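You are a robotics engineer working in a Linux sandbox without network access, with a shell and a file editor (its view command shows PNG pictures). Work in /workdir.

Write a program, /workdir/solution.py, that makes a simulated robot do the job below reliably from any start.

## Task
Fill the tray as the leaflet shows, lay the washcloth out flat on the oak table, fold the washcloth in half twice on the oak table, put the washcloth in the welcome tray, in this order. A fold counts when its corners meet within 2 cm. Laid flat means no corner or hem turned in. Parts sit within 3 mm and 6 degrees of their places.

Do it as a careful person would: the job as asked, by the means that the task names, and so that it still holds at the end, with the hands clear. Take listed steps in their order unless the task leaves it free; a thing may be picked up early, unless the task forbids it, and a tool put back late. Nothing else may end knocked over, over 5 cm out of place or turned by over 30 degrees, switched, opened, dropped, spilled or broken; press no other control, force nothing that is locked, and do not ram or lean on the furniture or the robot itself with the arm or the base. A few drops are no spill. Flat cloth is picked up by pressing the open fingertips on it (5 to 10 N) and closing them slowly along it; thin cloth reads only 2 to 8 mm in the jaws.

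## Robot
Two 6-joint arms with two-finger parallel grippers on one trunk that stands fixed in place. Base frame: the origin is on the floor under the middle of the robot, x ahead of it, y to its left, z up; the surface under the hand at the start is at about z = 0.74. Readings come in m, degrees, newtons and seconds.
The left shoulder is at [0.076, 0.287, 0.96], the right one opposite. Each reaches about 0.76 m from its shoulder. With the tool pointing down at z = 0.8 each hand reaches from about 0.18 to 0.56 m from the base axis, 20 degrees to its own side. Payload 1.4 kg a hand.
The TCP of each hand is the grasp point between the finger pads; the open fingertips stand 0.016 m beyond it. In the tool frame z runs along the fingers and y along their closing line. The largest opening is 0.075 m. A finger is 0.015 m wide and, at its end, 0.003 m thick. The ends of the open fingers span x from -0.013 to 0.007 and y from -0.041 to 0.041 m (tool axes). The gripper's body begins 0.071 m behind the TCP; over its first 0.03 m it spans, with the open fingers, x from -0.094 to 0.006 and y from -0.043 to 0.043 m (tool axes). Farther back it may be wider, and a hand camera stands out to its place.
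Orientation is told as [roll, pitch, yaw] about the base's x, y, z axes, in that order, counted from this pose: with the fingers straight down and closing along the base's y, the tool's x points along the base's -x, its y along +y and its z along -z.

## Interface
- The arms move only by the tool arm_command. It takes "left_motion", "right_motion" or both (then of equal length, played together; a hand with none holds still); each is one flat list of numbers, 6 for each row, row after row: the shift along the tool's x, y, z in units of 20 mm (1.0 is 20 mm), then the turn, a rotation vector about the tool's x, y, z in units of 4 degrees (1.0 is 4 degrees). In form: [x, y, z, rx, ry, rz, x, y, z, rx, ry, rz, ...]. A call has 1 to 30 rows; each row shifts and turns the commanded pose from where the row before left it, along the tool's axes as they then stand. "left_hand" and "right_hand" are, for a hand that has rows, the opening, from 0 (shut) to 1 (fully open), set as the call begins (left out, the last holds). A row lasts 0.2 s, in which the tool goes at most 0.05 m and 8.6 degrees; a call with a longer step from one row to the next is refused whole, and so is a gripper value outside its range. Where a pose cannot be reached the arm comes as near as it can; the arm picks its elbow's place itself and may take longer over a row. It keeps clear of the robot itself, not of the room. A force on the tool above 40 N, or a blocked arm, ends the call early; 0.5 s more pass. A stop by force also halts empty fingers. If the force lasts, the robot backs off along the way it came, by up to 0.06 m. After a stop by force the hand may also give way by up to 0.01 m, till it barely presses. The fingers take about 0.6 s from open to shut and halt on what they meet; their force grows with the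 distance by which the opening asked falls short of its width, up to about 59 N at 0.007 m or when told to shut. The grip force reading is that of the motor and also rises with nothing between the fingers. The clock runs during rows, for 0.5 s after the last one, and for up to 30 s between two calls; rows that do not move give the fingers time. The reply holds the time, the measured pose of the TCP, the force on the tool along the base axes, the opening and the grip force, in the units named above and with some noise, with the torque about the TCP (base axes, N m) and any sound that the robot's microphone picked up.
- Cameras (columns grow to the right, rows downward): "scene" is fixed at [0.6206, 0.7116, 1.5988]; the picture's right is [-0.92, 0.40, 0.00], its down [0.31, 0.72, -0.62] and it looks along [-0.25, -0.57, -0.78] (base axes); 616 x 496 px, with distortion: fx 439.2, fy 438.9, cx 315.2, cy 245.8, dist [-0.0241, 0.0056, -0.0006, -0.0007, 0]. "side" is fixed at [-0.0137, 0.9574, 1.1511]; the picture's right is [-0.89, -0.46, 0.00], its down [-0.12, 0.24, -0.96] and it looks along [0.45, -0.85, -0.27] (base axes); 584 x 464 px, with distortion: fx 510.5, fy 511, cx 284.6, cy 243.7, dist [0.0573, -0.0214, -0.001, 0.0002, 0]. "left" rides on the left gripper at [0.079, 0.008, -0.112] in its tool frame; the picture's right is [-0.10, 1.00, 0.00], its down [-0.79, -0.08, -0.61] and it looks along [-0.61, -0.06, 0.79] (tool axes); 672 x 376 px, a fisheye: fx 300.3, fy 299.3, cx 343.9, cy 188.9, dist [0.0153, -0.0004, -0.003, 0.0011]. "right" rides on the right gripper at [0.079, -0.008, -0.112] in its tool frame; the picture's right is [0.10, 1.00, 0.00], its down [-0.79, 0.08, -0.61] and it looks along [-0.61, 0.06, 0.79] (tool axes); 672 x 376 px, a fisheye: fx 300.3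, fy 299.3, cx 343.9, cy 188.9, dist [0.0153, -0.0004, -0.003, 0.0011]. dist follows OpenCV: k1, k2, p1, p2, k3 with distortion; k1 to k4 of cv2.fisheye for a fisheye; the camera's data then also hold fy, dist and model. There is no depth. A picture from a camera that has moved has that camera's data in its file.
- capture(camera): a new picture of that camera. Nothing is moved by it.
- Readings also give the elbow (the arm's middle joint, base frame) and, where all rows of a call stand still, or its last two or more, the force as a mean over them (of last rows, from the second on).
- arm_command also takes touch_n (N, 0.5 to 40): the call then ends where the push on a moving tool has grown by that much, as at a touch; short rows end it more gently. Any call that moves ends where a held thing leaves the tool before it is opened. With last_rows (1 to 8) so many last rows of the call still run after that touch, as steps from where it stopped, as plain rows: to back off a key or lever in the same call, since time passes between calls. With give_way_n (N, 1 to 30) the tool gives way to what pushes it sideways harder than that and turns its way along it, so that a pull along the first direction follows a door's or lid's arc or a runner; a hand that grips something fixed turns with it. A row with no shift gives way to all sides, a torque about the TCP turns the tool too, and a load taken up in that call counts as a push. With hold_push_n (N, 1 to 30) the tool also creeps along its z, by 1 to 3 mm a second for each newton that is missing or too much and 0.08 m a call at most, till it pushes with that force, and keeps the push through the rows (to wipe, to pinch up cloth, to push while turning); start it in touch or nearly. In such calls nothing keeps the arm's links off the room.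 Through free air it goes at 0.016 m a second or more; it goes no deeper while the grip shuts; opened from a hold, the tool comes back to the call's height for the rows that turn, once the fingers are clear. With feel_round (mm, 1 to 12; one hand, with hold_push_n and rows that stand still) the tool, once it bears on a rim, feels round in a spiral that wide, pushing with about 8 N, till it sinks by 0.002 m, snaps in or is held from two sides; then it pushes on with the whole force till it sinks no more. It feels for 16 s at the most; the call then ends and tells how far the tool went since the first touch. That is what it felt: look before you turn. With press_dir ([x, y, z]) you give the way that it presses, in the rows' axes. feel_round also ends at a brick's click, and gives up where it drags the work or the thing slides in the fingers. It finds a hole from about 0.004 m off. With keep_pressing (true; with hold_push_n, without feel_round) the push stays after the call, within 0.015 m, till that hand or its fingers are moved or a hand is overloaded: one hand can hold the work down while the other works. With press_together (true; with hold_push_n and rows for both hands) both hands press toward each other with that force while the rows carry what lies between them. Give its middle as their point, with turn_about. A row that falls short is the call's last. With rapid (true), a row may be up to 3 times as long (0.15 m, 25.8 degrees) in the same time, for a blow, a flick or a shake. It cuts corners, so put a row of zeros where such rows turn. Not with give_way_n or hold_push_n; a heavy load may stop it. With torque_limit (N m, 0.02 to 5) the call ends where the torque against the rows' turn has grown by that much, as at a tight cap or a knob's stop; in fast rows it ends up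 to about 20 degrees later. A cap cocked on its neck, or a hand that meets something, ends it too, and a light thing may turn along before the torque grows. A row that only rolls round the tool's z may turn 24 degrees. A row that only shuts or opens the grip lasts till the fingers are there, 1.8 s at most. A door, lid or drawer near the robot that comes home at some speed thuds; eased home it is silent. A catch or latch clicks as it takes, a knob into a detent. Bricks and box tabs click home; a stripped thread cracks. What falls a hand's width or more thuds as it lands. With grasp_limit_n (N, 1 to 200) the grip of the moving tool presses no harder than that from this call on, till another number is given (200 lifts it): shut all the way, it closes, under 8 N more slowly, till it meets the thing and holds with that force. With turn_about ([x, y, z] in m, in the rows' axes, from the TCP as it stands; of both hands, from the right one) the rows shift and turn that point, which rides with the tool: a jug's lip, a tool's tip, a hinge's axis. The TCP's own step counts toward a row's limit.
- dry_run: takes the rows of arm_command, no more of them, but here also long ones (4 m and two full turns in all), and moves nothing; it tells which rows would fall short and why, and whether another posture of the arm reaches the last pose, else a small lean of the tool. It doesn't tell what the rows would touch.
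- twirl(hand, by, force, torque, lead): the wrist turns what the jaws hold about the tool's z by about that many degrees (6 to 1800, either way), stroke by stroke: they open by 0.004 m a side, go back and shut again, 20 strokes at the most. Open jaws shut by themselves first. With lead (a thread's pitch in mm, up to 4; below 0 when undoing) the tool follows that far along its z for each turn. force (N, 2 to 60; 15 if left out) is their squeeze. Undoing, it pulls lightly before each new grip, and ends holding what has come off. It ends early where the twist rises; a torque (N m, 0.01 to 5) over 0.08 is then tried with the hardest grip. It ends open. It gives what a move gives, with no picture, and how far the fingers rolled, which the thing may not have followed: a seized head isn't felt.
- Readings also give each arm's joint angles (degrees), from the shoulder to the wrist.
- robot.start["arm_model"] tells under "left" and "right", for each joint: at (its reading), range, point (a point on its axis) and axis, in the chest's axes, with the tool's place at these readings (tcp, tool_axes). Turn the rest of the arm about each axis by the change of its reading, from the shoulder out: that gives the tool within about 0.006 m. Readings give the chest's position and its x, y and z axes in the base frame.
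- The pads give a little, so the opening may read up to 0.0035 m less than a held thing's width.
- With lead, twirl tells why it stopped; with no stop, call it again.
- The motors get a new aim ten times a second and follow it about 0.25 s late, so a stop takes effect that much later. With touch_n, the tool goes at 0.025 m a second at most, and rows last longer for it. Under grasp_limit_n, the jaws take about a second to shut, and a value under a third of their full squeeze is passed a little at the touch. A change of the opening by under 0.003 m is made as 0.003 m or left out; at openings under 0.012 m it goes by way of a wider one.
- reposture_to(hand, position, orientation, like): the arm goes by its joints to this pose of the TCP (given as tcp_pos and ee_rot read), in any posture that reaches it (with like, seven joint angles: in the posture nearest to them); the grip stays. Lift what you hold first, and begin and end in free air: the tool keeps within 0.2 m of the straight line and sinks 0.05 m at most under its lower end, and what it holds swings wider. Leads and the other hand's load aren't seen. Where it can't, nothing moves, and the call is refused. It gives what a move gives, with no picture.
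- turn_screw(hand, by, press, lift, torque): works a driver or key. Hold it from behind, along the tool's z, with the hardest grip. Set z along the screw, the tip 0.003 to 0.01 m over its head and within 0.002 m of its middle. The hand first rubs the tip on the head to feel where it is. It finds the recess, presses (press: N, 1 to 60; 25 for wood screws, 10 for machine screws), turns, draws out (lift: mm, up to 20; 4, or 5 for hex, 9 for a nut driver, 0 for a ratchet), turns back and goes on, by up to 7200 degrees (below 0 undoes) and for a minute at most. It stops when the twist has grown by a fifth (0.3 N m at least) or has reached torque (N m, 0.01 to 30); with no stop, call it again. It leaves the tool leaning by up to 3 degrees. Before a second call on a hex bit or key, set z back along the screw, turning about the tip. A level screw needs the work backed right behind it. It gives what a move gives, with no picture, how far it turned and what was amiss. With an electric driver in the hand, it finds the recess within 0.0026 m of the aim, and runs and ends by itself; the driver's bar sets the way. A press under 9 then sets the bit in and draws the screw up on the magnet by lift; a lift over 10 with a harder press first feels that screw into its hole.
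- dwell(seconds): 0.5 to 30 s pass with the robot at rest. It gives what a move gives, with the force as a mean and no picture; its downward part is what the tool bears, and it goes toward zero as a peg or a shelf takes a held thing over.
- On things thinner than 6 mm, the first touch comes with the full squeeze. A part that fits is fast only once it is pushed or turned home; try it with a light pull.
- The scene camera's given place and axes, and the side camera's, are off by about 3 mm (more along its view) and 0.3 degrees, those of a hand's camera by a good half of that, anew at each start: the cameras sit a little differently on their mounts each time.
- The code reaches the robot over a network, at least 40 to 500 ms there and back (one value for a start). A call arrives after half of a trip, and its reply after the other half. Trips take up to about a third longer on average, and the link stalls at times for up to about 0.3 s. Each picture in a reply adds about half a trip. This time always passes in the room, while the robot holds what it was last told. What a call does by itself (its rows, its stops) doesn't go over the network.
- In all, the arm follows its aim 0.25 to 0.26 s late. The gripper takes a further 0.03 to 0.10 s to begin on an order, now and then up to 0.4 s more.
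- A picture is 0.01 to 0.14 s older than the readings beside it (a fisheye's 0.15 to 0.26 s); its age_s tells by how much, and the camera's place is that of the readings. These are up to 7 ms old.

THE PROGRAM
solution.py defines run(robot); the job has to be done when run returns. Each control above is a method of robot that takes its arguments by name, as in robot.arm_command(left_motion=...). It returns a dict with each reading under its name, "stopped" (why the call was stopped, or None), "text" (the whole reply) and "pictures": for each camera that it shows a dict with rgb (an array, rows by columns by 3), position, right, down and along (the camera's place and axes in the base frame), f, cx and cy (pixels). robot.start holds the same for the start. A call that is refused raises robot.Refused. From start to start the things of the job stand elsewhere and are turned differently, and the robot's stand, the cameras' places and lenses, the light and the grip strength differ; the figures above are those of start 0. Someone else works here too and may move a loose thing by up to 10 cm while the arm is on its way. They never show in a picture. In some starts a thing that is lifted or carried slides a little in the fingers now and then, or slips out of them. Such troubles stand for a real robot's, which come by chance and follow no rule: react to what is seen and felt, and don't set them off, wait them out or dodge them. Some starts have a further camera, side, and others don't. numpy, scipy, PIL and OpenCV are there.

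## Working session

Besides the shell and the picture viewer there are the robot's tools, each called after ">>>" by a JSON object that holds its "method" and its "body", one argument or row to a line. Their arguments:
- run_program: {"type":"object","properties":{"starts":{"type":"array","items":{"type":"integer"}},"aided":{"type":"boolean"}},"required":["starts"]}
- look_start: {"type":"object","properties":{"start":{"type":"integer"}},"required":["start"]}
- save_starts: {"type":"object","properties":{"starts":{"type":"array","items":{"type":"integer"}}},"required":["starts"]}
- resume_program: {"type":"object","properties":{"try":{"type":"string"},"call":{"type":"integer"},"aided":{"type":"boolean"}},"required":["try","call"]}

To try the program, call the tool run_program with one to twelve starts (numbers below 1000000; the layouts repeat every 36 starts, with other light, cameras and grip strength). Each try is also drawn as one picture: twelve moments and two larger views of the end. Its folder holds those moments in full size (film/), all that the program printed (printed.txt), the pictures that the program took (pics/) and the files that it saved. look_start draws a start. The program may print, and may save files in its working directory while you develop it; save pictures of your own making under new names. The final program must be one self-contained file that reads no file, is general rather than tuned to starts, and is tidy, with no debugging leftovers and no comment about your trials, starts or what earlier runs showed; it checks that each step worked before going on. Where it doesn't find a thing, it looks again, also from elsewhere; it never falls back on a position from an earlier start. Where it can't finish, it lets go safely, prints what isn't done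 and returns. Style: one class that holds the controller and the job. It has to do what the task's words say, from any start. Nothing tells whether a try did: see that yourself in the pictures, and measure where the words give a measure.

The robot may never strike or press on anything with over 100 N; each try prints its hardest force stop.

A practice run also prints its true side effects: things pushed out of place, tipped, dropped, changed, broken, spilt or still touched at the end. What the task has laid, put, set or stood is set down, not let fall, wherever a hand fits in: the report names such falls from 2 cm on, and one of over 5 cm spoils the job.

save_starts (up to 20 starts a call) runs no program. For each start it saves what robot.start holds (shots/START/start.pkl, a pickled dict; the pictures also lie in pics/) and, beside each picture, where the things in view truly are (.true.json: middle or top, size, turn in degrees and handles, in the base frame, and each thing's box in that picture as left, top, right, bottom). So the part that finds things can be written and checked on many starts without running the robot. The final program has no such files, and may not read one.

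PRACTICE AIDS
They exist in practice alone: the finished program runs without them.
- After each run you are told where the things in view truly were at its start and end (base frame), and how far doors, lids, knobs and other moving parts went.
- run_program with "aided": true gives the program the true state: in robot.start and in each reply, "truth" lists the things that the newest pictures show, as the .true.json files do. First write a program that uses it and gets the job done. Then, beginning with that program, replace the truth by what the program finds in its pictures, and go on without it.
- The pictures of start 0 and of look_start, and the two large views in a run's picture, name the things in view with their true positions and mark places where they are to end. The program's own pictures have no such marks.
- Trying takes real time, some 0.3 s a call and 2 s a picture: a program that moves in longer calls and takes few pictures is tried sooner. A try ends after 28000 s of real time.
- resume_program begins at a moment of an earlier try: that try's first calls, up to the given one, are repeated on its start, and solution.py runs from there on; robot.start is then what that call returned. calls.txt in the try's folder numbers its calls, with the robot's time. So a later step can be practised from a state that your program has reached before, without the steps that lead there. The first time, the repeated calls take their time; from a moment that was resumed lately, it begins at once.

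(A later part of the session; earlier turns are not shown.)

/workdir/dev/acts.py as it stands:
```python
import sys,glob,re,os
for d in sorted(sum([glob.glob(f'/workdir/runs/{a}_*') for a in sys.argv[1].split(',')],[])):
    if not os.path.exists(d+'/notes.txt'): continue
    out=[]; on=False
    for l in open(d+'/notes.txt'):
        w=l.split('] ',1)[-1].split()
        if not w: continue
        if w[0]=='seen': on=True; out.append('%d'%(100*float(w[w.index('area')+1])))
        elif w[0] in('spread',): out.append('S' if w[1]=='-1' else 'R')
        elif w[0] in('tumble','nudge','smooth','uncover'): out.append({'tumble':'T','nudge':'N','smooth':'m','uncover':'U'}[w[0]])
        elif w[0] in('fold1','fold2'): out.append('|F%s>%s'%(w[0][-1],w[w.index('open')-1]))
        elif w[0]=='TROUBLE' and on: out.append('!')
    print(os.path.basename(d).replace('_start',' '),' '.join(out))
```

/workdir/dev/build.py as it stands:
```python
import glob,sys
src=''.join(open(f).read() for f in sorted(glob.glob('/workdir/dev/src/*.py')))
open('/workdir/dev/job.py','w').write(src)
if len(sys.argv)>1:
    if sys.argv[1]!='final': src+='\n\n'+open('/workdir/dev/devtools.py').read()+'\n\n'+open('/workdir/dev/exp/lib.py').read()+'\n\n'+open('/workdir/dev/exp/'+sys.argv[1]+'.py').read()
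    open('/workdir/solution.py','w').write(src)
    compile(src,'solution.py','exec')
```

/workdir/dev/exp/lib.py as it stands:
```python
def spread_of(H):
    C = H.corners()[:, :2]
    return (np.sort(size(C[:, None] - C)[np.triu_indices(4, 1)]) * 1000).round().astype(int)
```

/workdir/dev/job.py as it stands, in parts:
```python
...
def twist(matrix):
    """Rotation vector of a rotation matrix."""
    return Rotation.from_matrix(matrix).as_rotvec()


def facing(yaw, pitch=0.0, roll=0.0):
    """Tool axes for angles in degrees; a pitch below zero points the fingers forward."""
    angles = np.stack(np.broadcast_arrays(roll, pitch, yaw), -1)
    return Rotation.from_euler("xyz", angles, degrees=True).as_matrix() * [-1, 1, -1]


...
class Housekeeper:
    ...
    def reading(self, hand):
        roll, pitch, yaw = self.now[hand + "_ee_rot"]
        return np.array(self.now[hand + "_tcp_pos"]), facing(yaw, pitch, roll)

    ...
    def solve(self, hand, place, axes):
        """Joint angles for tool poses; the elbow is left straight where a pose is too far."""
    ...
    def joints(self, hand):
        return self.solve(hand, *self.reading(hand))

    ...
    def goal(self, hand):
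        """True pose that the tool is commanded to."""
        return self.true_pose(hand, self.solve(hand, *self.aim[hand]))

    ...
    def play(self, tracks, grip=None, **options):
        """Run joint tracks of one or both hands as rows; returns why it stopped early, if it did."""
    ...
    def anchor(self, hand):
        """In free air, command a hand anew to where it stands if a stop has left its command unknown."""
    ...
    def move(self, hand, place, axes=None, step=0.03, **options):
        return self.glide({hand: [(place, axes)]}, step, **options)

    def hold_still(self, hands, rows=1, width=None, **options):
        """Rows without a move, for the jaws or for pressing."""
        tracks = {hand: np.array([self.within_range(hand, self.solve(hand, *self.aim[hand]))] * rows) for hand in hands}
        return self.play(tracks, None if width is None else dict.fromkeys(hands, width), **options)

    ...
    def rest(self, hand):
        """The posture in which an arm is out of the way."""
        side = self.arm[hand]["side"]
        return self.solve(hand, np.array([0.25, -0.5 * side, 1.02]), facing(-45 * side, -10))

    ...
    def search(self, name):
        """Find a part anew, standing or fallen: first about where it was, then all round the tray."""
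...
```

```bash
cd /workdir/dev; for s in 34 18; do echo == $s; grep -nE "fold2|before|stowed|TROUBLE|\] in |pinched" ../runs/065_start$s/notes.txt | tail -12 | cut -c1-260; done
```

```text
== 34
137:[426 t=817] pinched [6.1]
138:[427 t=817] pinched 0 -35 open 0.49 area  [[519, -93, 9], [529, -95, 23], [503, 192, 15], [504, 184, 3]]
141:[440 t=839] fold2 [147.7316 154.3566] 2 open 0.26 area 0.2467 [[492, 178, 29], [500, 193, 19], [504, 192, 10], [504, 185, 3]]
142:[448 t=861] before [149.0482 153.6244] 0.3656 6.408 open 0.26 area 0.2433 [[492, 178, 29], [500, 193, 19], [504, 192, 10], [504, 185, 3]]
143:[455 t=881] pinched [10.5]
144:[456 t=881] pinched right -20 0.05779 0.3448 open 0.24 area  [[491, 165, 30], [500, 180, 20], [503, 187, 11], [503, 180, 3]]
145:[458 t=888] in [ 1. -2. -0.] open 0.23 area  [[450, -203, 35], [457, -191, 28], [457, -182, 26], [456, -164, 28]]
146:[467 t=900] stowed [150.2085 157.1985] 0.008542 5.018 open 0.26 area 0.2464 [[451, -203, 35], [458, -190, 28], [458, -182, 26], [456, -164, 28]]
147:[473 t=914] pinched [14.3]
148:[474 t=914] pinched right -5 0.008488 -0.01448 open 0.22 area  [[448, -217, 34], [459, -204, 26], [460, -194, 21], [458, -173, 23]]
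149:[476 t=917] in [ 2. -1.  0.] open 0.22 area  [[447, -235, 38], [458, -223, 26], [461, -213, 18], [460, -188, 9]]
150:[485 t=934] stowed [150.     155.6077] -0.01462 0 open 0.26 area 0.2517 [[450, -231, 34], [462, -223, 25], [463, -212, 18], [463, -188, 9]]
== 18
388:[1308 t=3224] TROUBLE the fingers have not caught enough of the washcloth
395:[1340 t=3311] pinched [5.4, 4.2]
400:[1383 t=3430] pinched [3.7, 5.0]
401:[1384 t=3430] pinched open 0.96 area  [[534, -117, 3], [521, 181, 3], [252, 169, 16], [267, -128, 13]]
407:[1408 t=3482] pinched [6.9]
408:[1409 t=3482] pinched 0 -35 open 0.49 area  [[513, -112, 10], [506, 173, 3], [506, 175, 15], [515, -112, 31]]
411:[1420 t=3506] fold2 [147.8226 153.0926] 2 open 0.27 area 0.2408 [[499, 165, 26], [507, 173, 3], [508, 176, 9], [502, 177, 20]]
412:[1427 t=3521] before [154.8245 154.5134] 0.3563 5.337 open 0.27 area 0.2495 [[499, 165, 26], [507, 173, 3], [508, 176, 9], [502, 177, 20]]
413:[1433 t=3538] pinched [10.8]
414:[1434 t=3538] pinched right -15 0.07148 0.3356 open 0.24 area  [[503, 151, 27], [507, 169, 3], [508, 172, 9], [505, 165, 18]]
415:[1436 t=3545] in [ 1. -1.  0.] open 0.23 area  [[446, -207, 33], [449, -174, 30], [449, -187, 22], [448, -195, 26]]
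416:[1445 t=3562] stowed [153.7165 152.4422] 0.001565 3.473 open 0.25 area 0.2456 [[449, -205, 33], [451, -173, 32], [451, -186, 23], [450, -193, 26]]
```

```bash
cd /workdir/dev; python3 acts.py 065 | cut -c1-1500
```

```text
065 10 35 S 88 S 93 m 97 |F1>1 |F2>2
065 11 24 R 47 S 77 R 91 m 95 |F1>1 |F2>2
065 18 37 S 97 m 98 |F1>1 |F2>0 27 T 36 S 47 R 48 T 31 R 62 S 94 ! |F1>0 96 S 94 m 98 |F1>1 ! |F2>1 ! |F2>1 |F2>0 26 T 30 S 57 S 55 S 54 T 38 S 55 T 34 S 37 T 24 T 30 S 60 R 93 m 95 |F1>1 ! |F2>1 |F2>0 26 T 37 S 72 R 97 |F1>1 |F2>0 34 S 30 T 46 R 80 S 88 m 95 ! |F1>0 96 S 95 m 97 |F1>1 |F2>2
065 2 32 S 97 m 97 |F1>1 |F2>2
065 21 24 S 95 S 89 S 90 S 92 m 95 |F1>1 |F2>2
065 23 30 S 92 S 92 m 98 |F1>1 |F2>2
065 25 36 N 35 S 90 m 96 |F1>1 |F2>2
065 29 29 N 36 S ! 38 T 26 S 70 R 94 m 98 |F1>1 |F2>2
065 3 34 S 93 m 97 |F1>1 |F2>2
065 30 U 31 S 96 S 91 m 98 |F1>1 |F2>2
065 34 25 S 73 S 89 S 93 m 98 |F1>1 |F2>2
065 8 33 S 80 R 95 m 98 |F1>1 |F2>2
```

```bash
cd /workdir/dev; cat > t120.py <<'E'
import glob,re,sys,ast,numpy as np
for run in sorted(sum([glob.glob(f'../runs/{n}_start*') for n in sys.argv[1].split(',')],[])):
    L=open(run+'/notes.txt').read().splitlines()
    def C(l): return np.array(ast.literal_eval(l[l.index('[['):]))
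    for k,l in enumerate(L):
        if '] before' in l:
            c0=C(l); o=np.argsort(-c0[:,2])
            out=[run[8:], 'y0',(c0[o,1]-c0[o,1][-1]).tolist()]
            for m in L[k+1:]:
                if re.search(r'\] pinched \[',m): out+=['| w',m.split('pinched')[1].strip()]
                elif re.search(r'\] pinched (left|right)',m):
                    c=C(m); p=m.split(); out+=[p[3][0],p[4],round(float(p[5])*1000),round(float(p[6])*1000),(c[o,1]-c[o,1][-1]).tolist()]
                elif '] in [' in m:
                    c=C(m); out+=['in',(c[o,1]-c[o,1][-1]).tolist(),'z',c[o[-1],2]]
                elif '] stowed' in m:
                    out+=['b',round(float(m.split(']')[2].split()[0])*1000)]
                elif 'TROUBLE' in m: out+=['TROUBLE']
            print(*out)
E
python3 t120.py 060,065
```

```text
060_start17 y0 [-9, 0, 3, 0] | w [14.3] l -5 101 315 [-9, 1, 3, 0] in [-6, 2, 0, 0] z 9 b -7
060_start19 y0 [-8, 7, 4, 0] | w [13.2] l -5 118 326 [-10, 6, 4, 0] in [-9, 5, 2, 0] z 9 b -11
060_start22 y0 [-3, 4, 7, 0] | w [14.4] r -25 11 327 [-2, 5, 9, 0] in [-3, 3, 2, 0] z 9 b -3
060_start24 y0 [-9, 1, 3, 0] | w [13.6] r -35 18 320 [-10, 1, 4, 0] in [-11, -1, 0, 0] z 9 b -15
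060_start25 y0 [-7, 3, 7, 0] | w [13.1] r -15 117 341 [-6, 4, 7, 0] in [-7, 1, 1, 0] z 9 b -1
060_start26 y0 [-6, 8, 2, 0] | w [13.9] r -25 74 317 [-6, 7, 2, 0] in [-4, 4, 0, 0] z 9 b -8
060_start29 y0 [-5, 8, 3, 0] | w [13.3] r -20 57 310 [-12, 3, 3, 0] in [-16, -4, -3, 0] z 9 b -1
060_start31 y0 [-11, 1, 3, 0] | w [13.4] r -15 10 340 [-12, 1, 3, 0] in [-12, -1, 2, 0] z 10 b -8
060_start33 y0 [0, -11, 2, 0] | w [13.7] r -40 58 325 [0, -10, 2, 0] in [-7, -14, -5, 0] z 10 b -3
065_start10 y0 [-8, 6, 3, 0] | w [13.7] r -15 107 336 [-5, 6, 4, 0] in [-4, 4, 0, 0] z 9 b -1
065_start11 y0 [-12, 2, 3, 0] | w [11.6] r -15 117 312 [-13, 0, 2, 0] in [-14, -1, -1, 0] z 9 b -4
065_start18 y0 [-8, 4, 3, 0] | w [10.8] r -15 71 336 [-18, -4, 3, 0] in [-33, -21, -13, 0] z 30 b 2
065_start2 y0 [-8, 3, 3, 0] | w [13.7] r -15 99 396 [-9, 3, 3, 0] in [-9, 1, 0, 0] z 10 b -4
065_start21 y0 [-4, 6, 3, 0] | w [13.3] r -35 73 319 [-9, 3, 2, 0] in [-6, 2, 1, 0] z 23 b 5 | w [14.2] r -5 25 -18 [-9, 2, 1, 0] in [-7, 2, 2, 0] z 9 b -18
065_start23 y0 [-7, 5, 7, 0] | w [13.3] r -15 42 335 [-7, 5, 7, 0] in [-7, 2, 2, 0] z 10 b 4
065_start25 y0 [-4, 3, 3, 0] | w [13.4] r -15 112 341 [-7, 3, 4, 0] in [-10, -3, -2, 0] z 9 b -3
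065_start29 y0 [-10, 0, 5, 0] | w [13.6] r -25 63 334 [-10, 1, 6, 0] in [-12, 0, 2, 0] z 9 b -2
065_start3 y0 [-3, 9, 7, 0] | w [14.2] r -15 97 347 [-4, 9, 6, 0] in [-8, 3, 0, 0] z 9 b -8
065_start30 y0 [-5, 12, 4, 0] | w [15.5] r -20 69 305 [-3, 12, 3, 0] in [-1, 13, -2, 0] z 9 b -2
065_start34 y0 [-7, 8, 7, 0] | w [10.5] r -20 58 345 [-15, 0, 7, 0] in [-39, -27, -18, 0] z 28 b 9 | w [14.3] r -5 8 -14 [-44, -31, -21, 0] in [-47, -35, -25, 0] z 9 b -15
065_start8 y0 [-6, 7, 9, 0] | w [13.6] r -15 121 330 [-7, 6, 8, 0] in [-7, 4, 4, 0] z 9 b -12
```

```bash
cd /workdir/dev; cat > t121.py <<'E'
import glob,re,sys,ast,pickle,numpy as np
for run in sorted(sum([glob.glob(f'../runs/{n}_start*') for n in sys.argv[1].split(',')],[])):
    try: D=pickle.load(open(run+'/log.pkl','rb'))
    except Exception: continue
    log=D['log']
    ks=[k for k,e in enumerate(log) if e.get('report')=='before']
    if not ks: continue
    k=ks[0]; C=log[k]['corners']; o=np.argsort(-C[:,2]); out=log[k]['outline']
    j=next(j for j in range(k,len(log)) if log[j]['kind']=='arm_command' and log[j]['args'].get('grasp_limit_n')==200)
    hand='left' if 'left_motion' in log[j]['args'] else 'right'
    e=log[j-1]; p,R=e['pose'][hand]; tip=p+0.016*R[:,2]
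    p2,R2=log[j]['pose'][hand]; tip2=p2+0.016*R2[:,2]
    near=out[abs(out[:,0]-tip[0])<0.01]
    print(run[8:],hand[0],'w %.1f'%(log[j+1]['reply'][hand+'_gripper_width']*1000),'F',np.round(e['reply'][hand+'_ft_force'],1),'z %.1f %.1f'%((tip[2]-.74)*1000,(tip2[2]-.74)*1000),
      'from bottom corner %.0f'%((C[o[-1],1]-tip[1])*1000),'from edge %.0f'%((tip[1]-near[:,1].min())*1000),'roll %.1f'%np.degrees(np.arcsin(R[2,1])),'dy %.1f'%((tip2[1]-tip[1])*1000), 'more' if log[j-2]['kind']=='arm_command' and log[j-3]['kind']=='arm_command' else '')
E
python3 t121.py 060,065
```

```text
060_start17 l w 14.3 F [-0.1  0.6  9.3] z 9.0 10.1 from bottom corner 103 from edge 43 roll 0.0 dy -0.7 
060_start19 l w 13.2 F [ 1.3 -0.4  7.5] z 6.2 5.4 from bottom corner 110 from edge 38 roll -0.2 dy 4.7 
060_start22 r w 14.4 F [-0.2  0.7  9.5] z 9.8 9.2 from bottom corner 102 from edge 38 roll 0.2 dy 8.6 
060_start24 r w 13.6 F [-0.4  0.   9.3] z 9.9 10.0 from bottom corner 109 from edge 39 roll 0.1 dy 6.8 
060_start25 r w 13.1 F [-0.4  1.5  9.7] z 8.5 8.3 from bottom corner 101 from edge 43 roll 0.3 dy 1.1 
060_start26 r w 13.9 F [-0.2  0.1 10.3] z 10.3 9.8 from bottom corner 102 from edge 38 roll -0.3 dy 8.4 
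060_start29 r w 13.3 F [ 1.7  2.6 10.3] z 13.6 12.8 from bottom corner 102 from edge 45 roll 0.4 dy 4.5 
060_start31 r w 13.4 F [-0.5  0.1  9.9] z 11.2 11.7 from bottom corner 106 from edge 39 roll 0.4 dy 3.9 
060_start33 r w 13.7 F [-4.9 -4.9 10. ] z 10.9 11.7 from bottom corner 103 from edge 42 roll -0.1 dy 5.1 
065_start10 r w 13.7 F [2.  2.4 9.8] z 10.2 11.0 from bottom corner 106 from edge 44 roll 0.3 dy 1.0 
065_start11 r w 11.6 F [-0.6 -0.1 11.8] z 9.8 11.4 from bottom corner 108 from edge 39 roll 0.2 dy 3.5 
065_start18 r w 10.8 F [-0.5  0.9 10.8] z 9.7 10.1 from bottom corner 112 from edge 39 roll 0.1 dy 2.9 
065_start2 r w 13.7 F [0.6 0.2 8.2] z 10.0 9.4 from bottom corner 112 from edge 41 roll 0.5 dy 2.5 
065_start21 r w 13.3 F [-3.9 -4.1 10.9] z 12.0 11.0 from bottom corner 93 from edge 40 roll -0.1 dy 8.0 
065_start23 r w 13.3 F [-1.7 -1.9  9.4] z 9.7 9.3 from bottom corner 106 from edge 39 roll -0.2 dy 5.2 
065_start25 r w 13.4 F [-4. -4.  8.] z 8.5 9.4 from bottom corner 103 from edge 44 roll 0.4 dy 4.0 
065_start29 r w 13.6 F [-2.4 -1.6 11. ] z 15.1 15.6 from bottom corner 108 from edge 43 roll 0.4 dy 8.3 
065_start3 r w 14.2 F [-0.9 -0.8 10.1] z 11.7 12.4 from bottom corner 107 from edge 36 roll -0.1 dy 5.2 
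065_start30 r w 15.5 F [ 0.1  0.3 10.4] z 10.8 10.9 from bottom corner 96 from edge 39 roll 0.5 dy 8.8 
065_start34 r w 10.5 F [-1.4 -1.1  8.1] z 9.9 9.4 from bottom corner 109 from edge 42 roll 0.4 dy 3.7 
065_start8 r w 13.6 F [-1.1 -0.6 10.4] z 9.8 10.1 from bottom corner 99 from edge 41 roll 0.0 dy 8.2 
```

```bash
cd /workdir/dev; sed -n '/fold2\|TROUBLE\|pinched\|fold1\|left hem\|bottom layer/p' ../runs/065_start18/notes.txt | cut -c1-200 | sed -n 1,200p | grep -vE "pinched \[[0-9.]+, [0-9.]+\]" | head -90
```

```text
[419 t=889] pinched open 0.93 area  [[526, 216, 7], [556, -80, 3], [292, -105, 14], [266, 191, 13]]
[424 t=897] bottom layer left [1, 0]
[425 t=897] bottom layer right [0, 1]
[437 t=926] fold1 [147.6177 304.008 ] 1 open 0.52 area 0.4895 [[502, 209, 6], [529, -86, 3], [527, -81, 15], [502, 211, 20]]
[443 t=940] pinched [7.5]
[444 t=940] pinched 1.988e-16 -30 open 0.48 area  [[509, 191, 6], [523, -86, 5], [529, -76, 17], [509, 193, 20]]
[446 t=945] left hem -0.0115 [-4.8582 -9.7243  2.2378]
[453 t=957] fold2 [150.9026 161.0818] 0 open 0.28 area 0.2581 [[508, 193, 4], [509, 208, 18], [502, 220, 8], [512, 195, 10]]
[462 t=984] pinched [6.5]
[528 t=1152] pinched [6.0]
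[598 t=1345] TROUBLE the fingers have not caught enough of the washcloth
[611 t=1376] fold1 [296.2898 294.7075] 0 open 0.99 area 0.9579 [[573, 164, 3], [546, -132, 3], [252, -99, 3], [285, 192, 3]]
[668 t=1511] pinched open 0.93 area  [[544, 169, 3], [533, -129, 3], [271, -117, 13], [279, 176, 6]]
[673 t=1520] bottom layer left [-1, 3]
[674 t=1520] bottom layer right [0, 0]
[686 t=1547] fold1 [148.7201 304.4094] 1 open 0.52 area 0.4881 [[524, 171, 3], [510, -126, 3], [510, -122, 15], [523, 172, 20]]
[693 t=1571] pinched [4.3]
[693 t=1571] TROUBLE the fingers have not caught enough of the washcloth
[706 t=1602] fold2 [146.9331 299.6859] 1 open 0.5 area 0.4735 [[527, 155, 3], [510, -133, 3], [509, -130, 9], [526, 155, 20]]
[713 t=1621] pinched [3.9]
[713 t=1621] TROUBLE the fingers have not caught enough of the washcloth
[726 t=1647] fold2 [146.5148 299.0442] 1 open 0.51 area 0.4712 [[530, 143, 3], [510, -148, 3], [509, -144, 9], [529, 143, 20]]
[733 t=1673] pinched [6.3]
[734 t=1673] pinched 0 -35 open 0.48 area  [[532, 136, 3], [516, -127, 10], [511, -130, 19], [530, 135, 20]]
[736 t=1679] left hem -0.0035 [ -4.5981 -10.61     1.622 ]
[745 t=1696] fold2 [157.7483 159.1757] 0 open 0.26 area 0.2574 [[532, 138, 3], [517, 140, 27], [517, 158, 11], [533, 138, 12]]
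[754 t=1720] pinched [7.2]
[837 t=1945] pinched [6.4]
[878 t=2064] pinched [4.0]
[917 t=2170] pinched [8.1]
[934 t=2216] pinched [3.9]
[1019 t=2457] pinched open 0.92 area  [[259, 171, 12], [281, -118, 4], [539, -117, 3], [524, 181, 7]]
[1024 t=2466] bottom layer left [1, -7]
[1025 t=2466] bottom layer right [0, 0]
[1037 t=2496] fold1 [149.2694 304.7509] 1 open 0.51 area 0.4935 [[509, 182, 16], [528, -110, 11], [521, -119, 3], [509, 179, 6]]
[1044 t=2522] pinched [3.9]
[1044 t=2522] TROUBLE the fingers have not caught enough of the washcloth
[1054 t=2537] fold2 [144.0042 294.8118] 1 open 0.49 area 0.4557 [[514, 156, 16], [526, -134, 5], [527, -121, 3], [515, 156, 6]]
[1060 t=2553] pinched [5.6]
[1061 t=2553] pinched 0 -40 open 0.46 area  [[517, 147, 16], [536, -124, 5], [533, -99, 3], [516, 151, 6]]
[1063 t=2559] left hem -0.0025 [ -5.9767 -11.9567  -0.7387]
[1070 t=2570] fold2 [149.0072 168.5718] 0 open 0.28 area 0.2596 [[518, 148, 11], [504, 182, 3], [507, 150, 25], [515, 153, 5]]
[1083 t=2615] pinched [3.9]
[1150 t=2793] pinched open 0.94 area  [[565, -114, 3], [297, -122, 12], [288, 176, 12], [553, 184, 3]]
[1155 t=2802] bottom layer left [1, -1]
[1156 t=2802] bottom layer right [2, 2]
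[1170 t=2834] fold1 [146.4851 305.2032] 1 open 0.51 area 0.4915 [[527, -114, 3], [519, -112, 22], [515, 183, 19], [514, 183, 3]]
[1176 t=2852] pinched [5.5]
[1177 t=2852] pinched 9.939e-17 -35 open 0.48 area  [[531, -107, 4], [513, -121, 16], [520, 162, 17], [519, 163, 3]]
[1179 t=2857] left hem -0.0175 [ -7.2513 -10.8388   2.2588]
[1189 t=2880] fold2 [167.6308 256.0637] 0 open 0.35 area 0.3275 [[582, -27, 3], [512, 104, 25], [521, 166, 10], [518, 166, 3]]
[1223 t=2977] pinched [1.3]
[1308 t=3224] TROUBLE the fingers have not caught enough of the washcloth
[1326 t=3268] fold1 [293.3445 294.    ] 0 open 0.98 area 0.9503 [[527, -109, 3], [532, 187, 3], [239, 182, 4], [238, -108, 4]]
[1384 t=3430] pinched open 0.96 area  [[534, -117, 3], [521, 181, 3], [252, 169, 16], [267, -128, 13]]
[1389 t=3438] bottom layer left [0, 1]
[1390 t=3438] bottom layer right [-1, -1]
[1402 t=3467] fold1 [150.5674 305.6805] 1 open 0.52 area 0.4951 [[517, -117, 3], [505, 181, 3], [505, 183, 15], [521, -111, 17]]
[1408 t=3482] pinched [6.9]
[1409 t=3482] pinched 0 -35 open 0.49 area  [[513, -112, 10], [506, 173, 3], [506, 175, 15], [515, -112, 31]]
[1411 t=3487] left hem -0.0025 [ 0.3726 -0.5199 -0.226 ]
[1420 t=3506] fold2 [147.8226 153.0926] 2 open 0.27 area 0.2408 [[499, 165, 26], [507, 173, 3], [508, 176, 9], [502, 177, 20]]
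[1433 t=3538] pinched [10.8]
[1434 t=3538] pinched right -15 0.07148 0.3356 open 0.24 area  [[503, 151, 27], [507, 169, 3], [508, 172, 9], [505, 165, 18]]
```

```bash
cd /workdir/dev; for r in ../runs/060_start* ../runs/065_start*; do grep -A1 -B2 "left hem" $r/notes.txt | grep -v "^--" | python3 -c "
import sys,re
o='$r'[8:]
for l in sys.stdin:
    m=l.split('] ',1)[1].strip()
    if m.startswith('pinched ['): print(); print(o,m[8:],end=' ')
    elif m.startswith('pinched'): print(m[8:].split('open')[0][-8:],end=' ')
    elif m.startswith('left hem'): print(m[9:],end=' ')
"; done; echo
```

```text
060_start17 [6.0]  -0.0045 [-0.7137 -3.1079 -2.4737] 
060_start19 [6.2]  0.0025 [ 0.4904 -2.2938  1.0538] 
060_start22 [5.2]  -0.0015 [-2.9563 -1.1809  0.0403] 
060_start24 [7.8]  0.0035 [ 3.1983 -3.8647  0.8966] 
060_start25 [8.4]  0.0015 [-1.7333 -0.3178 -2.1538] 
060_start26 [7.8]  0.0015 [ 0.0426 -0.7038  0.7267] 
060_start29 [6.5]  -0.0005 [-0.9223  1.3629 -0.6149] 
060_start31 [5.8]  -0.0055 [-0.0247 -1.0006 -2.5253] 
060_start33 [6.6]  0.0005 [ 2.8023  2.4312 -0.294 ] 
065_start10 [6.8] -17 -30  -0.0065 [-0.0699 -3.8242 -1.9144] 
065_start11 [6.3] 0 -25  -0.0015 [-2.533  -0.2144  0.2188] 
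065_start18 [7.5] -16 -30  -0.0115 [-4.8582 -9.7243  2.2378] 
065_start18 [6.3] 0 -35  -0.0035 [ -4.5981 -10.61     1.622 ] 
065_start18 [5.6] 0 -40  -0.0025 [ -5.9767 -11.9567  -0.7387] 
065_start18 [5.5] -17 -35  -0.0175 [ -7.2513 -10.8388   2.2588] 
065_start18 [6.9] 0 -35  -0.0025 [ 0.3726 -0.5199 -0.226 ] 
065_start2 [8.1] 0 -30  0.0005 [-1.8483 -1.6101 -1.4395] 
065_start21 [6.7] 829 -15  -0.0005 [ 0.9178 -4.7381 -2.7203] 
065_start23 [8.1] 0 -30  0.0045 [-0.3535  1.5931  1.0848] 
065_start25 [5.3] -17 -30  0.0015 [-1.4211 -2.901  -0.907 ] 
065_start29 [7.1] -17 -25  -0.0125 [-2.8258 -2.4652  4.1442] 
065_start3 [7.8] 0 -30  -0.0055 [-4.125  -1.484   3.4307] 
065_start30 [7.1] -16 -25  -0.0105 [-2.166  -3.2704  3.884 ] 
065_start34 [6.1] 0 -35  -0.0005 [-0.1894  2.0509  0.4666] 
065_start8 [5.8] -16 -25  -0.0005 [-1.2158 -1.3705  3.6197] 
```

```bash
cd /workdir/dev; cat > t122.py <<'E'
import pickle,sys,numpy as np
D=pickle.load(open(f'../runs/{sys.argv[1]}/log.pkl','rb')); log=D['log']; hand=sys.argv[2]
lo,hi,st=map(int,sys.argv[3:6])
rows=[]
for e in log:
    if not lo<=e['n']<hi: continue
    r=e.get('reply') or {}
    if e['kind'] not in('arm_command','capture') or r.get('stopped') or any('out of reach' in k for k in r): print(e['n'],e['kind'],e.get('tag'),e.get('error'),r.get('stopped'),[ (k,v[:150]) for k,v in r.items() if 'out of reach' in k])
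    if 'aim' in e and hand+'_motion' in e['args'] and r[hand+'_tcp_pos'][2]>0.84:
        rows.append(np.r_[e['n'],(e['aim'][hand][0]-r[hand+'_tcp_pos'])*1000])
rows=np.array(rows)
for a in range(lo,hi,st):
    s=rows[(rows[:,0]>=a)&(rows[:,0]<a+st)]
    if len(s): print(a,len(s),np.median(s[:,1:],0).round(1))
E
python3 t122.py 065_start18 left 0 1461 60
```

```text
163 arm_command seat vase None stopped in row 2 (right hand): it sank and bears again, or is held from two sides; the commanded pose is now the measured one []
176 arm_command seat vase None stopped in row 3 (right hand): the force on the tool changed by as much as was asked; the commanded pose now lies on the row's line, as far along as the tool got []
187 arm_command seat vase None stopped in row 2 (right hand): the force on the tool changed by as much as was asked; the commanded pose now lies on the row's line, as far along as the tool got []
201 arm_command seat vase None stopped in row 2 (right hand): it sank and bears again, or is held from two sides; the commanded pose is now the measured one []
215 arm_command seat vase None stopped in row 2 (right hand): the force on the tool changed by as much as was asked; the commanded pose now lies on the row's line, as far along as the tool got []
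225 reposture_to None None None []
268 arm_command seat vase None stopped in row 2 (right hand): the force on the tool changed by as much as was asked; the commanded pose now lies on the row's line, as far along as the tool got []
282 arm_command seat vase None stopped in row 3 (right hand): the force on the tool changed by as much as was asked; the commanded pose now lies on the row's line, as far along as the tool got []
291 reposture_to None None None []
1308 arm_command fold1 None stopped in row 4 (left hand): the held thing left the tool; the commanded pose is now the measured one []
1315 reposture_to None None None []
1317 reposture_to None None None []
0 10 [-0.5 -0.3  0.9]
60 1 [-0.7  0.7 -3. ]
120 1 [ 1.5 -2.1  1.7]
180 2 [-2.  -7.3  2.8]
240 2 [-8.4 -9.8  3.4]
300 2 [ -3.4 -10.8   3.7]
360 16 [-5.3 -7.5  3.4]
420 12 [-4.9 -9.8  3.8]
480 26 [-6.3 -8.3  3.5]
540 20 [-6.4 -8.9  2.5]
600 21 [ -5.4 -10.7   3. ]
660 11 [ -5.6 -11.4   4.7]
720 18 [ -5.5 -10.9   3.3]
780 21 [-4.7 -9.1  3.3]
840 21 [ -4.1 -10.2   3.2]
900 20 [-4.5 -9.6  4.5]
960 18 [-5.3 -9.8  2.1]
1020 13 [-5.1 -9.9  3.3]
1080 23 [-4.7 -9.2  3.1]
1140 10 [ -6.6 -10.3   5.6]
1200 21 [-6.  -9.4  4.9]
1260 16 [-6.3 -9.5  3.4]
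1320 19 [ 0.9  1.4 -0.3]
1380 8 [ 0.7  1.1 -1.2]
```

```bash
cd /workdir/dev; python3 - <<'E'
import pickle,numpy as np
D=pickle.load(open('../runs/065_start18/log.pkl','rb')); log=D['log']
last=None
for e in log:
    if not 135<=e['n']<330: continue
    r=e.get('reply') or {}
    if 'aim' in e: aim=e['aim']['left'][0]
    if not r: continue
    p=np.array(r['left_tcp_pos']); d=(aim-p)*1000
    if last is None or abs(d-last).max()>0.6 or r.get('stopped') or e['kind']=='reposture_to':
        print(e['n'],e['kind'],[k for k in e['args'] if k not in('left_hand','right_hand')],d.round(1),(r.get('stopped') or '')[-50:], 'aim',aim.round(3))
    last=d
E
```

```text
135 arm_command ['right_motion'] [ 0.2  1.2 -2.3]  aim [ 0.306 -0.037  1.042]Traceback (most recent call last):
  File "<stdin>", line 9, in <module>
KeyError: 'left_tcp_pos'
```

```bash
cd /workdir/dev; python3 - <<'E'
import pickle,numpy as np
D=pickle.load(open('../runs/065_start18/log.pkl','rb')); log=D['log']
last=None
for e in log:
    if not 135<=e['n']<330: continue
    r=e.get('reply') or {}
    if 'aim' in e: aim=e['aim']['left'][0]
    if 'left_tcp_pos' not in r: continue
    p=np.array(r['left_tcp_pos']); d=(aim-p)*1000
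    if last is None or abs(d-last).max()>0.6 or r.get('stopped') or e['kind']=='reposture_to':
        print(e['n'],e['kind'],[k for k in e['args'] if k not in('left_hand','right_hand')],d.round(1),(r.get('stopped') or '')[-50:], 'aim',aim.round(3))
    last=d
E
```

```text
135 arm_command ['right_motion'] [ 0.2  1.2 -2.3]  aim [ 0.306 -0.037  1.042]
139 arm_command ['left_motion'] [ 1.5 -2.1  1.7]  aim [0.25 0.5  1.02]
163 arm_command ['hold_push_n', 'feel_round', 'press_dir', 'right_motion'] [ 1.2 -1.7  1.4]  sides; the commanded pose is now the measured one aim [0.25 0.5  1.02]
176 arm_command ['touch_n', 'right_motion'] [ 1.1 -1.5  1.4] es on the row's line, as far along as the tool got aim [0.25 0.5  1.02]
187 arm_command ['touch_n', 'right_motion'] [ 1.1 -1.5  1.4] es on the row's line, as far along as the tool got aim [0.25 0.5  1.02]
201 arm_command ['hold_push_n', 'feel_round', 'press_dir', 'right_motion'] [ 1.1 -1.5  1.4]  sides; the commanded pose is now the measured one aim [0.25 0.5  1.02]
208 arm_command ['left_motion'] [ 0.7 -5.8  5.4]  aim [ 0.487 -0.167  0.878]
211 arm_command ['right_motion'] [ 1.4 -5.1  4.8]  aim [ 0.487 -0.167  0.878]
215 arm_command ['touch_n', 'right_motion'] [ 1.3 -5.   4.5] es on the row's line, as far along as the tool got aim [ 0.487 -0.167  0.878]
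224 arm_command ['left_motion'] [-4.7 -8.8  0.3]  aim [0.25 0.5  1.02]
225 reposture_to ['hand', 'position', 'orientation', 'like'] [-5.  -8.5  0.4]  aim [0.25 0.5  1.02]
268 arm_command ['touch_n', 'right_motion'] [-4.9 -7.8  0.4] es on the row's line, as far along as the tool got aim [0.25 0.5  1.02]
275 arm_command ['left_motion'] [-3.8 -8.7  8.4]  aim [ 0.583 -0.168  0.905]
277 arm_command ['right_motion'] [-3.1 -7.9  8.3]  aim [ 0.583 -0.168  0.905]
282 arm_command ['touch_n', 'right_motion'] [-3.  -7.5  7.9] es on the row's line, as far along as the tool got aim [ 0.583 -0.168  0.905]
290 arm_command ['left_motion'] [-12.9 -10.9  -1.5]  aim [0.25 0.5  1.02]
291 reposture_to ['hand', 'position', 'orientation', 'like'] [-12.5 -11.4  -1.5]  aim [0.25 0.5  1.02]
307 arm_command ['left_motion'] [ -0.1 -11.2   8.9]  aim [ 0.475 -0.18   0.875]
322 arm_command ['left_motion'] [ -6.6 -10.5  -1.4]  aim [0.25 0.5  1.02]
```

```bash
cd /workdir/dev; cat > exp/sync.py <<'E'
def experiment(H):
    A = H.solve("left", np.array([0.3, 0.3, 1.0]), facing(20, -10))
    B = H.solve("left", np.array([0.58, 0.05, 0.92]), facing(-20, -30))
    def go(q): H.play({"left": np.linspace(H.solve("left", *H.aim["left"]), q, 12)[1:]})
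    def lag(h="left"): return ((H.aim[h][0] - H.reading(h)[0]) * 1000).round(1), np.degrees(twist(H.aim[h][1] @ H.reading(h)[1].T)).round(1)
    H.play({"right": np.linspace(H.joints("right"), H.rest("right"), 12)[1:]})
    for what in ("none", "none", "reposture", "none", "touch", "touch fixed", "hold", "short"):
        go(B); at = lag()
        if what == "reposture":
            H.adrift.add("right"); H.anchor("right")
        if what.startswith("touch"):
            p, R = H.goal("right")
            why = H.move("right", p + [0.03, 0.05 * (1 if what == "touch" else -1), 0.04], step=0.004, touch_n=0.5)
            print(why)
            if "fixed" in what:
                H.aim["left"] = H.reading("left")
        if what == "hold":
            print(H.hold_still(["right"], 2, hold_push_n=2))
        if what == "short":
            H.now = H.robot.arm_command(right_motion=[-2.4, 0, 0, 0, 0, 0] * 14)
            print(H.now["stopped"], [k for k in H.now if "out of" in k])
        go(A)
        print(what, "at B", *at, "at A", *lag())
E
python3 build.py sync
```

```text
(no output)
```

>>> {"method": "run_program", "body": {
  "starts": [0],
  "aided": true
}}

```text
start 0: the program ran to its end; ended at 58 s after 22 calls; force stops 0; side effects: none; picture: runs/066_start0/film.png
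truly, at the start (base frame, m): monoi flask middle [0.43, -0.341, 0.779], turned -104.0 degrees; lotion flask middle [0.261, -0.349, 0.779], turned 59.0 degrees; bath salts flask middle [0.318, -0.346, 0.779], turned 75.0 degrees; guest soap middle [0.608, -0.24, 0.752], turned -160.0 degrees; bud vase middle [0.591, -0.013, 0.764], turned -142.0 degrees; tiare flower middle [0.58, -0.112, 0.751], turned 138.0 degrees; washcloth middle [0.373, 0.149, 0.758], its own corners [[0.385, 0.245, 0.743], [0.411, 0.144, 0.743], [0.427, -0.003, 0.754], [0.255, 0.192, 0.743]], 38% lying open; oak table top [0.525, 0.375, 0.74], turned -90.0 degrees; welcome tray top [0.333, -0.175, 0.746], turned -90.0 degrees; welcome tray middle [0.38, -0.175, 0.751], turned -90.0 degrees; flower block middle [0.575, 0.055, 0.754], turned -90.0 degrees
truly, at the end (base frame, m): monoi flask middle [0.43, -0.341, 0.779], turned -104.0 degrees; lotion flask middle [0.261, -0.349, 0.779], turned 59.0 degrees; bath salts flask middle [0.318, -0.346, 0.779], turned 75.0 degrees; guest soap middle [0.608, -0.24, 0.752], turned -160.0 degrees; bud vase middle [0.591, -0.013, 0.764], turned -142.0 degrees; tiare flower middle [0.58, -0.112, 0.751], turned 138.0 degrees; washcloth middle [0.373, 0.149, 0.758], its own corners [[0.385, 0.245, 0.743], [0.411, 0.144, 0.743], [0.427, -0.003, 0.754], [0.255, 0.192, 0.743]], 38% lying open; oak table top [0.525, 0.375, 0.74], turned -90.0 degrees; welcome tray top [0.333, -0.175, 0.746], turned -90.0 degrees; orange t-shirt middle [0.412, 0.599, 0.766], its own corners (two of the hem, then the upper outer ends) [[0.43, 0.591, 0.741], [0.396, 0.65, 0.741], [0.374, 0.686, 0.745], [0.479, 0.526, 0.741]], the middle of its top edge [0.412, 0.714, 0.741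], 24% lying open; flower block middle [0.575, 0.055, 0.754], turned -90.0 degrees
none at B [3.  0.9 1.1] [ 0.2 -0.4 -0. ] at A [0.1 0.3 0.7] [-0.2  0.2  0.4]
none at B [-2.8  0.3 -3.5] [ 0.3  0.6 -0.3] at A [ 1.7 -1.1 -0.1] [-0.1 -0.3  0.2]
reposture at B [0.6 0.2 0.6] [ 0.2  0.1 -0.3] at A [ 1.9 -1.   1. ] [-0.3  0.1  0.6]
none at B [-0.2  2.3  0.9] [ 0.3  0.2 -0.3] at A [ 1.2  2.2 -0.3] [-0.1  0.1  0.5]
stopped in row 2 (right hand): the force on the tool changed by as much as was asked; the commanded pose now lies on the row's line, as far along as the tool got
touch at B [-2.6 -0.5 -0.3] [ 0.3  0.4 -0.4] at A [-2.7  0.6  2.3] [ 0.2 -0.2 -0.1]
stopped in row 2 (right hand): the force on the tool changed by as much as was asked; the commanded pose now lies on the row's line, as far along as the tool got
touch fixed at B [ 0.7 -6.4  8.2] [-0.  -0.8 -1. ] at A [-1.8  0.9  2.4] [0.  0.  0.7]
None
hold at B [ 3.7 -2.  12.8] [-0.5 -1.3 -0.1] at A [-4.2  1.8  0.8] [-0.   0.1  0.3]
None ['right hand out of reach, approached as far as the arm can']
short at B [ 5.2 -0.7  3.2] [-0.1 -0.4 -0. ] at A [-1.7  4.9  3. ] [ 0.1 -0.1  0.3]
cpu 1 MB 103 t 57.5 calls 22
```

```bash
cd /workdir/dev; cat > exp/sync.py <<'E'
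def experiment(H):
    A = H.solve("left", np.array([0.3, 0.3, 1.0]), facing(20, -10))
    B = H.solve("left", np.array([0.45, 0.15, 0.92]), facing(-20, -10))
    def go(q):
        H.play({"left": np.r_[np.linspace(H.solve("left", *H.aim["left"]), q, 22)[1:], [q] * 5]})
    def lag(h="left"): return ((H.aim[h][0] - H.reading(h)[0]) * 1000).round(1), np.degrees(twist(H.aim[h][1] @ H.reading(h)[1].T)).round(1)
    H.play({"right": np.linspace(H.joints("right"), H.rest("right"), 12)[1:]})
    go(A); sign = 1
    for what in ("none", "none", "none", "reposture", "none", "touch", "none", "touch", "none", "touch fixed", "none", "touch fixed", "none", "touch anchored", "none"):
        go(B); at = lag()
        if what == "reposture":
            H.adrift.add("right"); H.anchor("right")
        if what.startswith("touch"):
            p, R = H.goal("right"); sign = -sign
            why = H.move("right", p + [0.03 * sign, 0.05 * sign, 0.04], step=0.004, touch_n=0.5)
            assert why
            if "fixed" in what:
                H.aim["left"] = H.reading("left")
            if "anchored" in what:
                H.adrift.add("left"); H.anchor("left")
        after = lag()
        go(A)
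        print(what, "at B", *at, "after", after[0], "at A", *lag())
E
python3 build.py sync
```

```text
(no output)
```

>>> {"method": "run_program", "body": {
  "starts": [0],
  "aided": true
}}

```text
start 0: the program ran to its end; ended at 198 s after 39 calls; force stops 0; side effects: none; picture: runs/067_start0/film.png
truly, at the start (base frame, m): monoi flask middle [0.43, -0.341, 0.779], turned -104.0 degrees; lotion flask middle [0.261, -0.349, 0.779], turned 59.0 degrees; bath salts flask middle [0.318, -0.346, 0.779], turned 75.0 degrees; guest soap middle [0.608, -0.24, 0.752], turned -160.0 degrees; bud vase middle [0.591, -0.013, 0.764], turned -142.0 degrees; tiare flower middle [0.58, -0.112, 0.751], turned 138.0 degrees; washcloth middle [0.373, 0.149, 0.758], its own corners [[0.385, 0.245, 0.743], [0.411, 0.144, 0.743], [0.427, -0.003, 0.754], [0.255, 0.192, 0.743]], 38% lying open; oak table top [0.525, 0.375, 0.74], turned -90.0 degrees; welcome tray top [0.333, -0.175, 0.746], turned -90.0 degrees; welcome tray middle [0.38, -0.175, 0.751], turned -90.0 degrees; flower block middle [0.575, 0.055, 0.754], turned -90.0 degrees
truly, at the end (base frame, m): monoi flask middle [0.43, -0.341, 0.779], turned -104.0 degrees; lotion flask middle [0.261, -0.349, 0.779], turned 59.0 degrees; bath salts flask middle [0.318, -0.346, 0.779], turned 75.0 degrees; guest soap middle [0.608, -0.24, 0.752], turned -160.0 degrees; bud vase middle [0.591, -0.013, 0.764], turned -142.0 degrees; tiare flower middle [0.58, -0.112, 0.751], turned 138.0 degrees; washcloth middle [0.373, 0.149, 0.758], its own corners [[0.385, 0.245, 0.743], [0.411, 0.144, 0.743], [0.427, -0.003, 0.754], [0.255, 0.192, 0.743]], 38% lying open; oak table top [0.525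, 0.375, 0.74], turned -90.0 degrees; welcome tray top [0.333, -0.175, 0.746], turned -90.0 degrees; orange t-shirt middle [0.412, 0.599, 0.766], its own corners (two of the hem, then the upper outer ends) [[0.43, 0.591, 0.741], [0.396, 0.65, 0.741], [0.374, 0.686, 0.745], [0.479, 0.526, 0.741]], the middle of its top edge [0.412, 0.714, 0.741], 24% lying open; flower block middle [0.575, 0.055, 0.754], turned -90.0 degrees; welcome tray middle [0.38, -0.175, 0.751], turned -90.0 degrees
none at B [ 1.5 -3.3 -1.3] [-0.2 -0.  -0.2] after [ 1.5 -3.3 -1.3] at A [-0.7  0.6  1. ] [0.3 0.1 0.4]
none at B [ 0.2 -0.8  1.7] [-0.1  0.  -0.2] after [ 0.2 -0.8  1.7] at A [-1.8  1.   1. ] [0.1 0.3 0.2]
none at B [ 0.6 -1.4 -1.2] [-0.   0.2 -0.2] after [ 0.6 -1.4 -1.2] at A [-1.9  0.9  2. ] [ 0.2 -0.   0.3]
reposture at B [-1.8 -1.6 -0.4] [-0.1  0.3 -0.3] after [-1.8 -1.6 -0.4] at A [-2.4  1.1  1.5] [-0.1  0.2  0.4]
none at B [ 1.  -3.   0.8] [-0.1 -0.1 -0.4] after [ 1.  -3.   0.8] at A [-0.8  0.6  2.8] [0.  0.2 0.4]
touch at B [ 0.4 -1.8  0. ] [-0.1  0.1 -0.2] after [ 0.4 -2.  -0.2] at A [-0.5 -0.5  2.5] [0.  0.2 0.1]
none at B [ 0.2 -3.6 -0.7] [-0.2  0.2 -0.5] after [ 0.2 -3.6 -0.7] at A [ 0.9 -0.3 -0.6] [-0.   0.1 -0. ]
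touch at B [ 0.4 -2.6 -0.5] [-0.1  0.3 -0.6] after [ 0.2 -2.9 -0.7] at A [-0.3  1.1  1.2] [ 0.1  0.3 -0.2]
none at B [ 0.9 -4.5 -2.9] [-0.1  0.6 -1. ] after [ 0.9 -4.5 -2.9] at A [ 1.7 -1.1  1.7] [-0.   0.4 -0.3]
touch fixed at B [ 1.1 -2.1 -1.4] [-0.1  0.5 -1. ] after [0. 0. 0.] at A [-1.2  1.4 -0.9] [0.1 0.3 0.7]
none at B [ 1.1 -0.7 -1.2] [-0.1  0.1 -0.1] after [ 1.1 -0.7 -1.2] at A [-1.1  0.7 -0.2] [0.5 0.2 0.6]
touch fixed at B [ 1.3 -1.6  1.1] [-0.4 -0.2 -0.2] after [0. 0. 0.] at A [-0.1  0.8  0.3] [ 0.1 -0.1  0.2]
none at B [ 0.3 -1.5  0.6] [-0.1 -0.1 -0.4] after [ 0.3 -1.5  0.6] at A [-1.3  2.3  1.1] [0.  0.  0.5]
touch anchored at B [ 2.  -3.1  1.9] [-0.6 -0.1 -0.2] after [-0.1 -0.3 -0.3] at A [-2.4  0.  -0.3] [0.3 0.  0.6]
none at B [ 1.3 -1.3 -1.3] [-0.3  0.2 -0.2] after [ 1.3 -1.3 -1.3] at A [-3.7  0.7  0.3] [0.3 0.1 0.6]
cpu 1 MB 104 t 197.6 calls 39
```

```bash
cd /workdir/dev; cat > exp/sync.py <<'E'
def experiment(H):
    A = H.solve("left", np.array([0.3, 0.3, 1.0]), facing(20, -10))
    B = H.solve("left", np.array([0.45, 0.15, 0.92]), facing(-20, -10))
    def go(q):
        H.play({"left": np.r_[np.linspace(H.solve("left", *H.aim["left"]), q, 18)[1:], [q] * 3]})
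    def lag(h="left"): return ((H.aim[h][0] - H.reading(h)[0]) * 1000).round(1), np.degrees(twist(H.aim[h][1] @ H.reading(h)[1].T)).round(1)
    H.play({"right": np.linspace(H.joints("right"), H.rest("right"), 12)[1:]})
    go(A); sign = 1
    for what in ["reposture"] * 6 + ["short"] * 5 + ["hold"] * 4 + ["none"]:
        go(B); at = lag()
        if what == "reposture":
            H.adrift.add("right"); H.anchor("right")
        if what == "short":
            H.now = H.robot.arm_command(right_motion=[-2.4, 0, 0, 0, 0, 0] * 14)
            assert any("out of" in k for k in H.now) and not H.now["stopped"]
            H.now = H.robot.reposture_to(hand="right", position=[0.25, -0.5, 1.02], orientation=[0, -10, -45])
            H.aim["right"] = np.array([0.25, -0.5, 1.02]), facing(-45, -10)
        if what == "hold":
            assert not H.hold_still(["right"], 2, hold_push_n=2)
        go(A)
        print(what, "at B", *at)
E
python3 build.py sync
```

```text
(no output)
```

>>> {"method": "run_program", "body": {
  "starts": [0],
  "aided": true
}}

```text
start 0: the program ran to its end; ended at 188 s after 54 calls; force stops 0; side effects: none; picture: runs/068_start0/film.png
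truly, at the start (base frame, m): monoi flask middle [0.43, -0.341, 0.779], turned -104.0 degrees; lotion flask middle [0.261, -0.349, 0.779], turned 59.0 degrees; bath salts flask middle [0.318, -0.346, 0.779], turned 75.0 degrees; guest soap middle [0.608, -0.24, 0.752], turned -160.0 degrees; bud vase middle [0.591, -0.013, 0.764], turned -142.0 degrees; tiare flower middle [0.58, -0.112, 0.751], turned 138.0 degrees; washcloth middle [0.373, 0.149, 0.758], its own corners [[0.385, 0.245, 0.743], [0.411, 0.144, 0.743], [0.427, -0.003, 0.754], [0.255, 0.192, 0.743]], 38% lying open; oak table top [0.525, 0.375, 0.74], turned -90.0 degrees; welcome tray top [0.333, -0.175, 0.746], turned -90.0 degrees; welcome tray middle [0.38, -0.175, 0.751], turned -90.0 degrees; flower block middle [0.575, 0.055, 0.754], turned -90.0 degrees
truly, at the end (base frame, m): monoi flask middle [0.43, -0.341, 0.779], turned -104.0 degrees; lotion flask middle [0.261, -0.349, 0.779], turned 59.0 degrees; bath salts flask middle [0.318, -0.346, 0.779], turned 75.0 degrees; guest soap middle [0.608, -0.24, 0.752], turned -160.0 degrees; bud vase middle [0.591, -0.013, 0.764], turned -142.0 degrees; tiare flower middle [0.58, -0.112, 0.751], turned 138.0 degrees; washcloth middle [0.373, 0.149, 0.758], its own corners [[0.385, 0.245, 0.743], [0.411, 0.144, 0.743], [0.427, -0.003, 0.754], [0.255, 0.192, 0.743]], 38% lying open; oak table top [0.525, 0.375, 0.74], turned -90.0 degrees; welcome tray top [0.333, -0.175, 0.746], turned -90.0 degrees; orange t-shirt middle [0.412, 0.599, 0.766], its own corners (two of the hem, then the upper outer ends) [[0.43, 0.591, 0.741], [0.396, 0.65, 0.741], [0.374, 0.686, 0.745], [0.479, 0.526, 0.741]], the middle of its top edge [0.412, 0.714, 0.741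], 24% lying open; welcome tray middle [0.38, -0.175, 0.751], turned -90.0 degrees; flower block middle [0.575, 0.055, 0.754], turned -90.0 degrees
reposture at B [ 1.1 -4.1 -2.1] [-0.3  0.1 -0.4]
reposture at B [ 0.8 -2.1 -2.5] [-0.1  0.1 -0.4]
reposture at B [ 0.5 -2.5 -2.7] [-0.1  0.  -0.4]
reposture at B [ 1.1 -0.5 -2.4] [-0.2 -0.2 -0.2]
reposture at B [ 2.5 -1.5 -2.9] [-0.1  0.1 -0.4]
reposture at B [ 1.4 -3.3 -3.2] [-0.1  0.  -0.2]
short at B [ 3.2  0.6 -3.4] [-0.2 -0.2 -0.5]
short at B [ 0.7 -1.8 -5.5] [-0.   0.2 -0.2]
short at B [ 0.9 -2.6 -5.2] [-0.1 -0.1 -0.3]
short at B [ 1.6 -0.9 -4.7] [-0.1  0.3 -0.1]
short at B [ 2.7 -1.1 -5. ] [-0.1 -0.2 -0.4]
hold at B [ 3.7 -1.3 -5.6] [-0.2 -0.2 -0.3]
hold at B [ 1.8 -1.7 -6.3] [-0.   0.2 -0.5]
hold at B [ 1.3  0.5 -6.3] [-0.   0.2 -0.2]
hold at B [-1.  -1.4 -5.3] [-0.1  0.3 -0.2]
none at B [ 3.2  0.  -7. ] [-0.3  0.1 -0.4]
cpu 1 MB 104 t 187.6 calls 54
```

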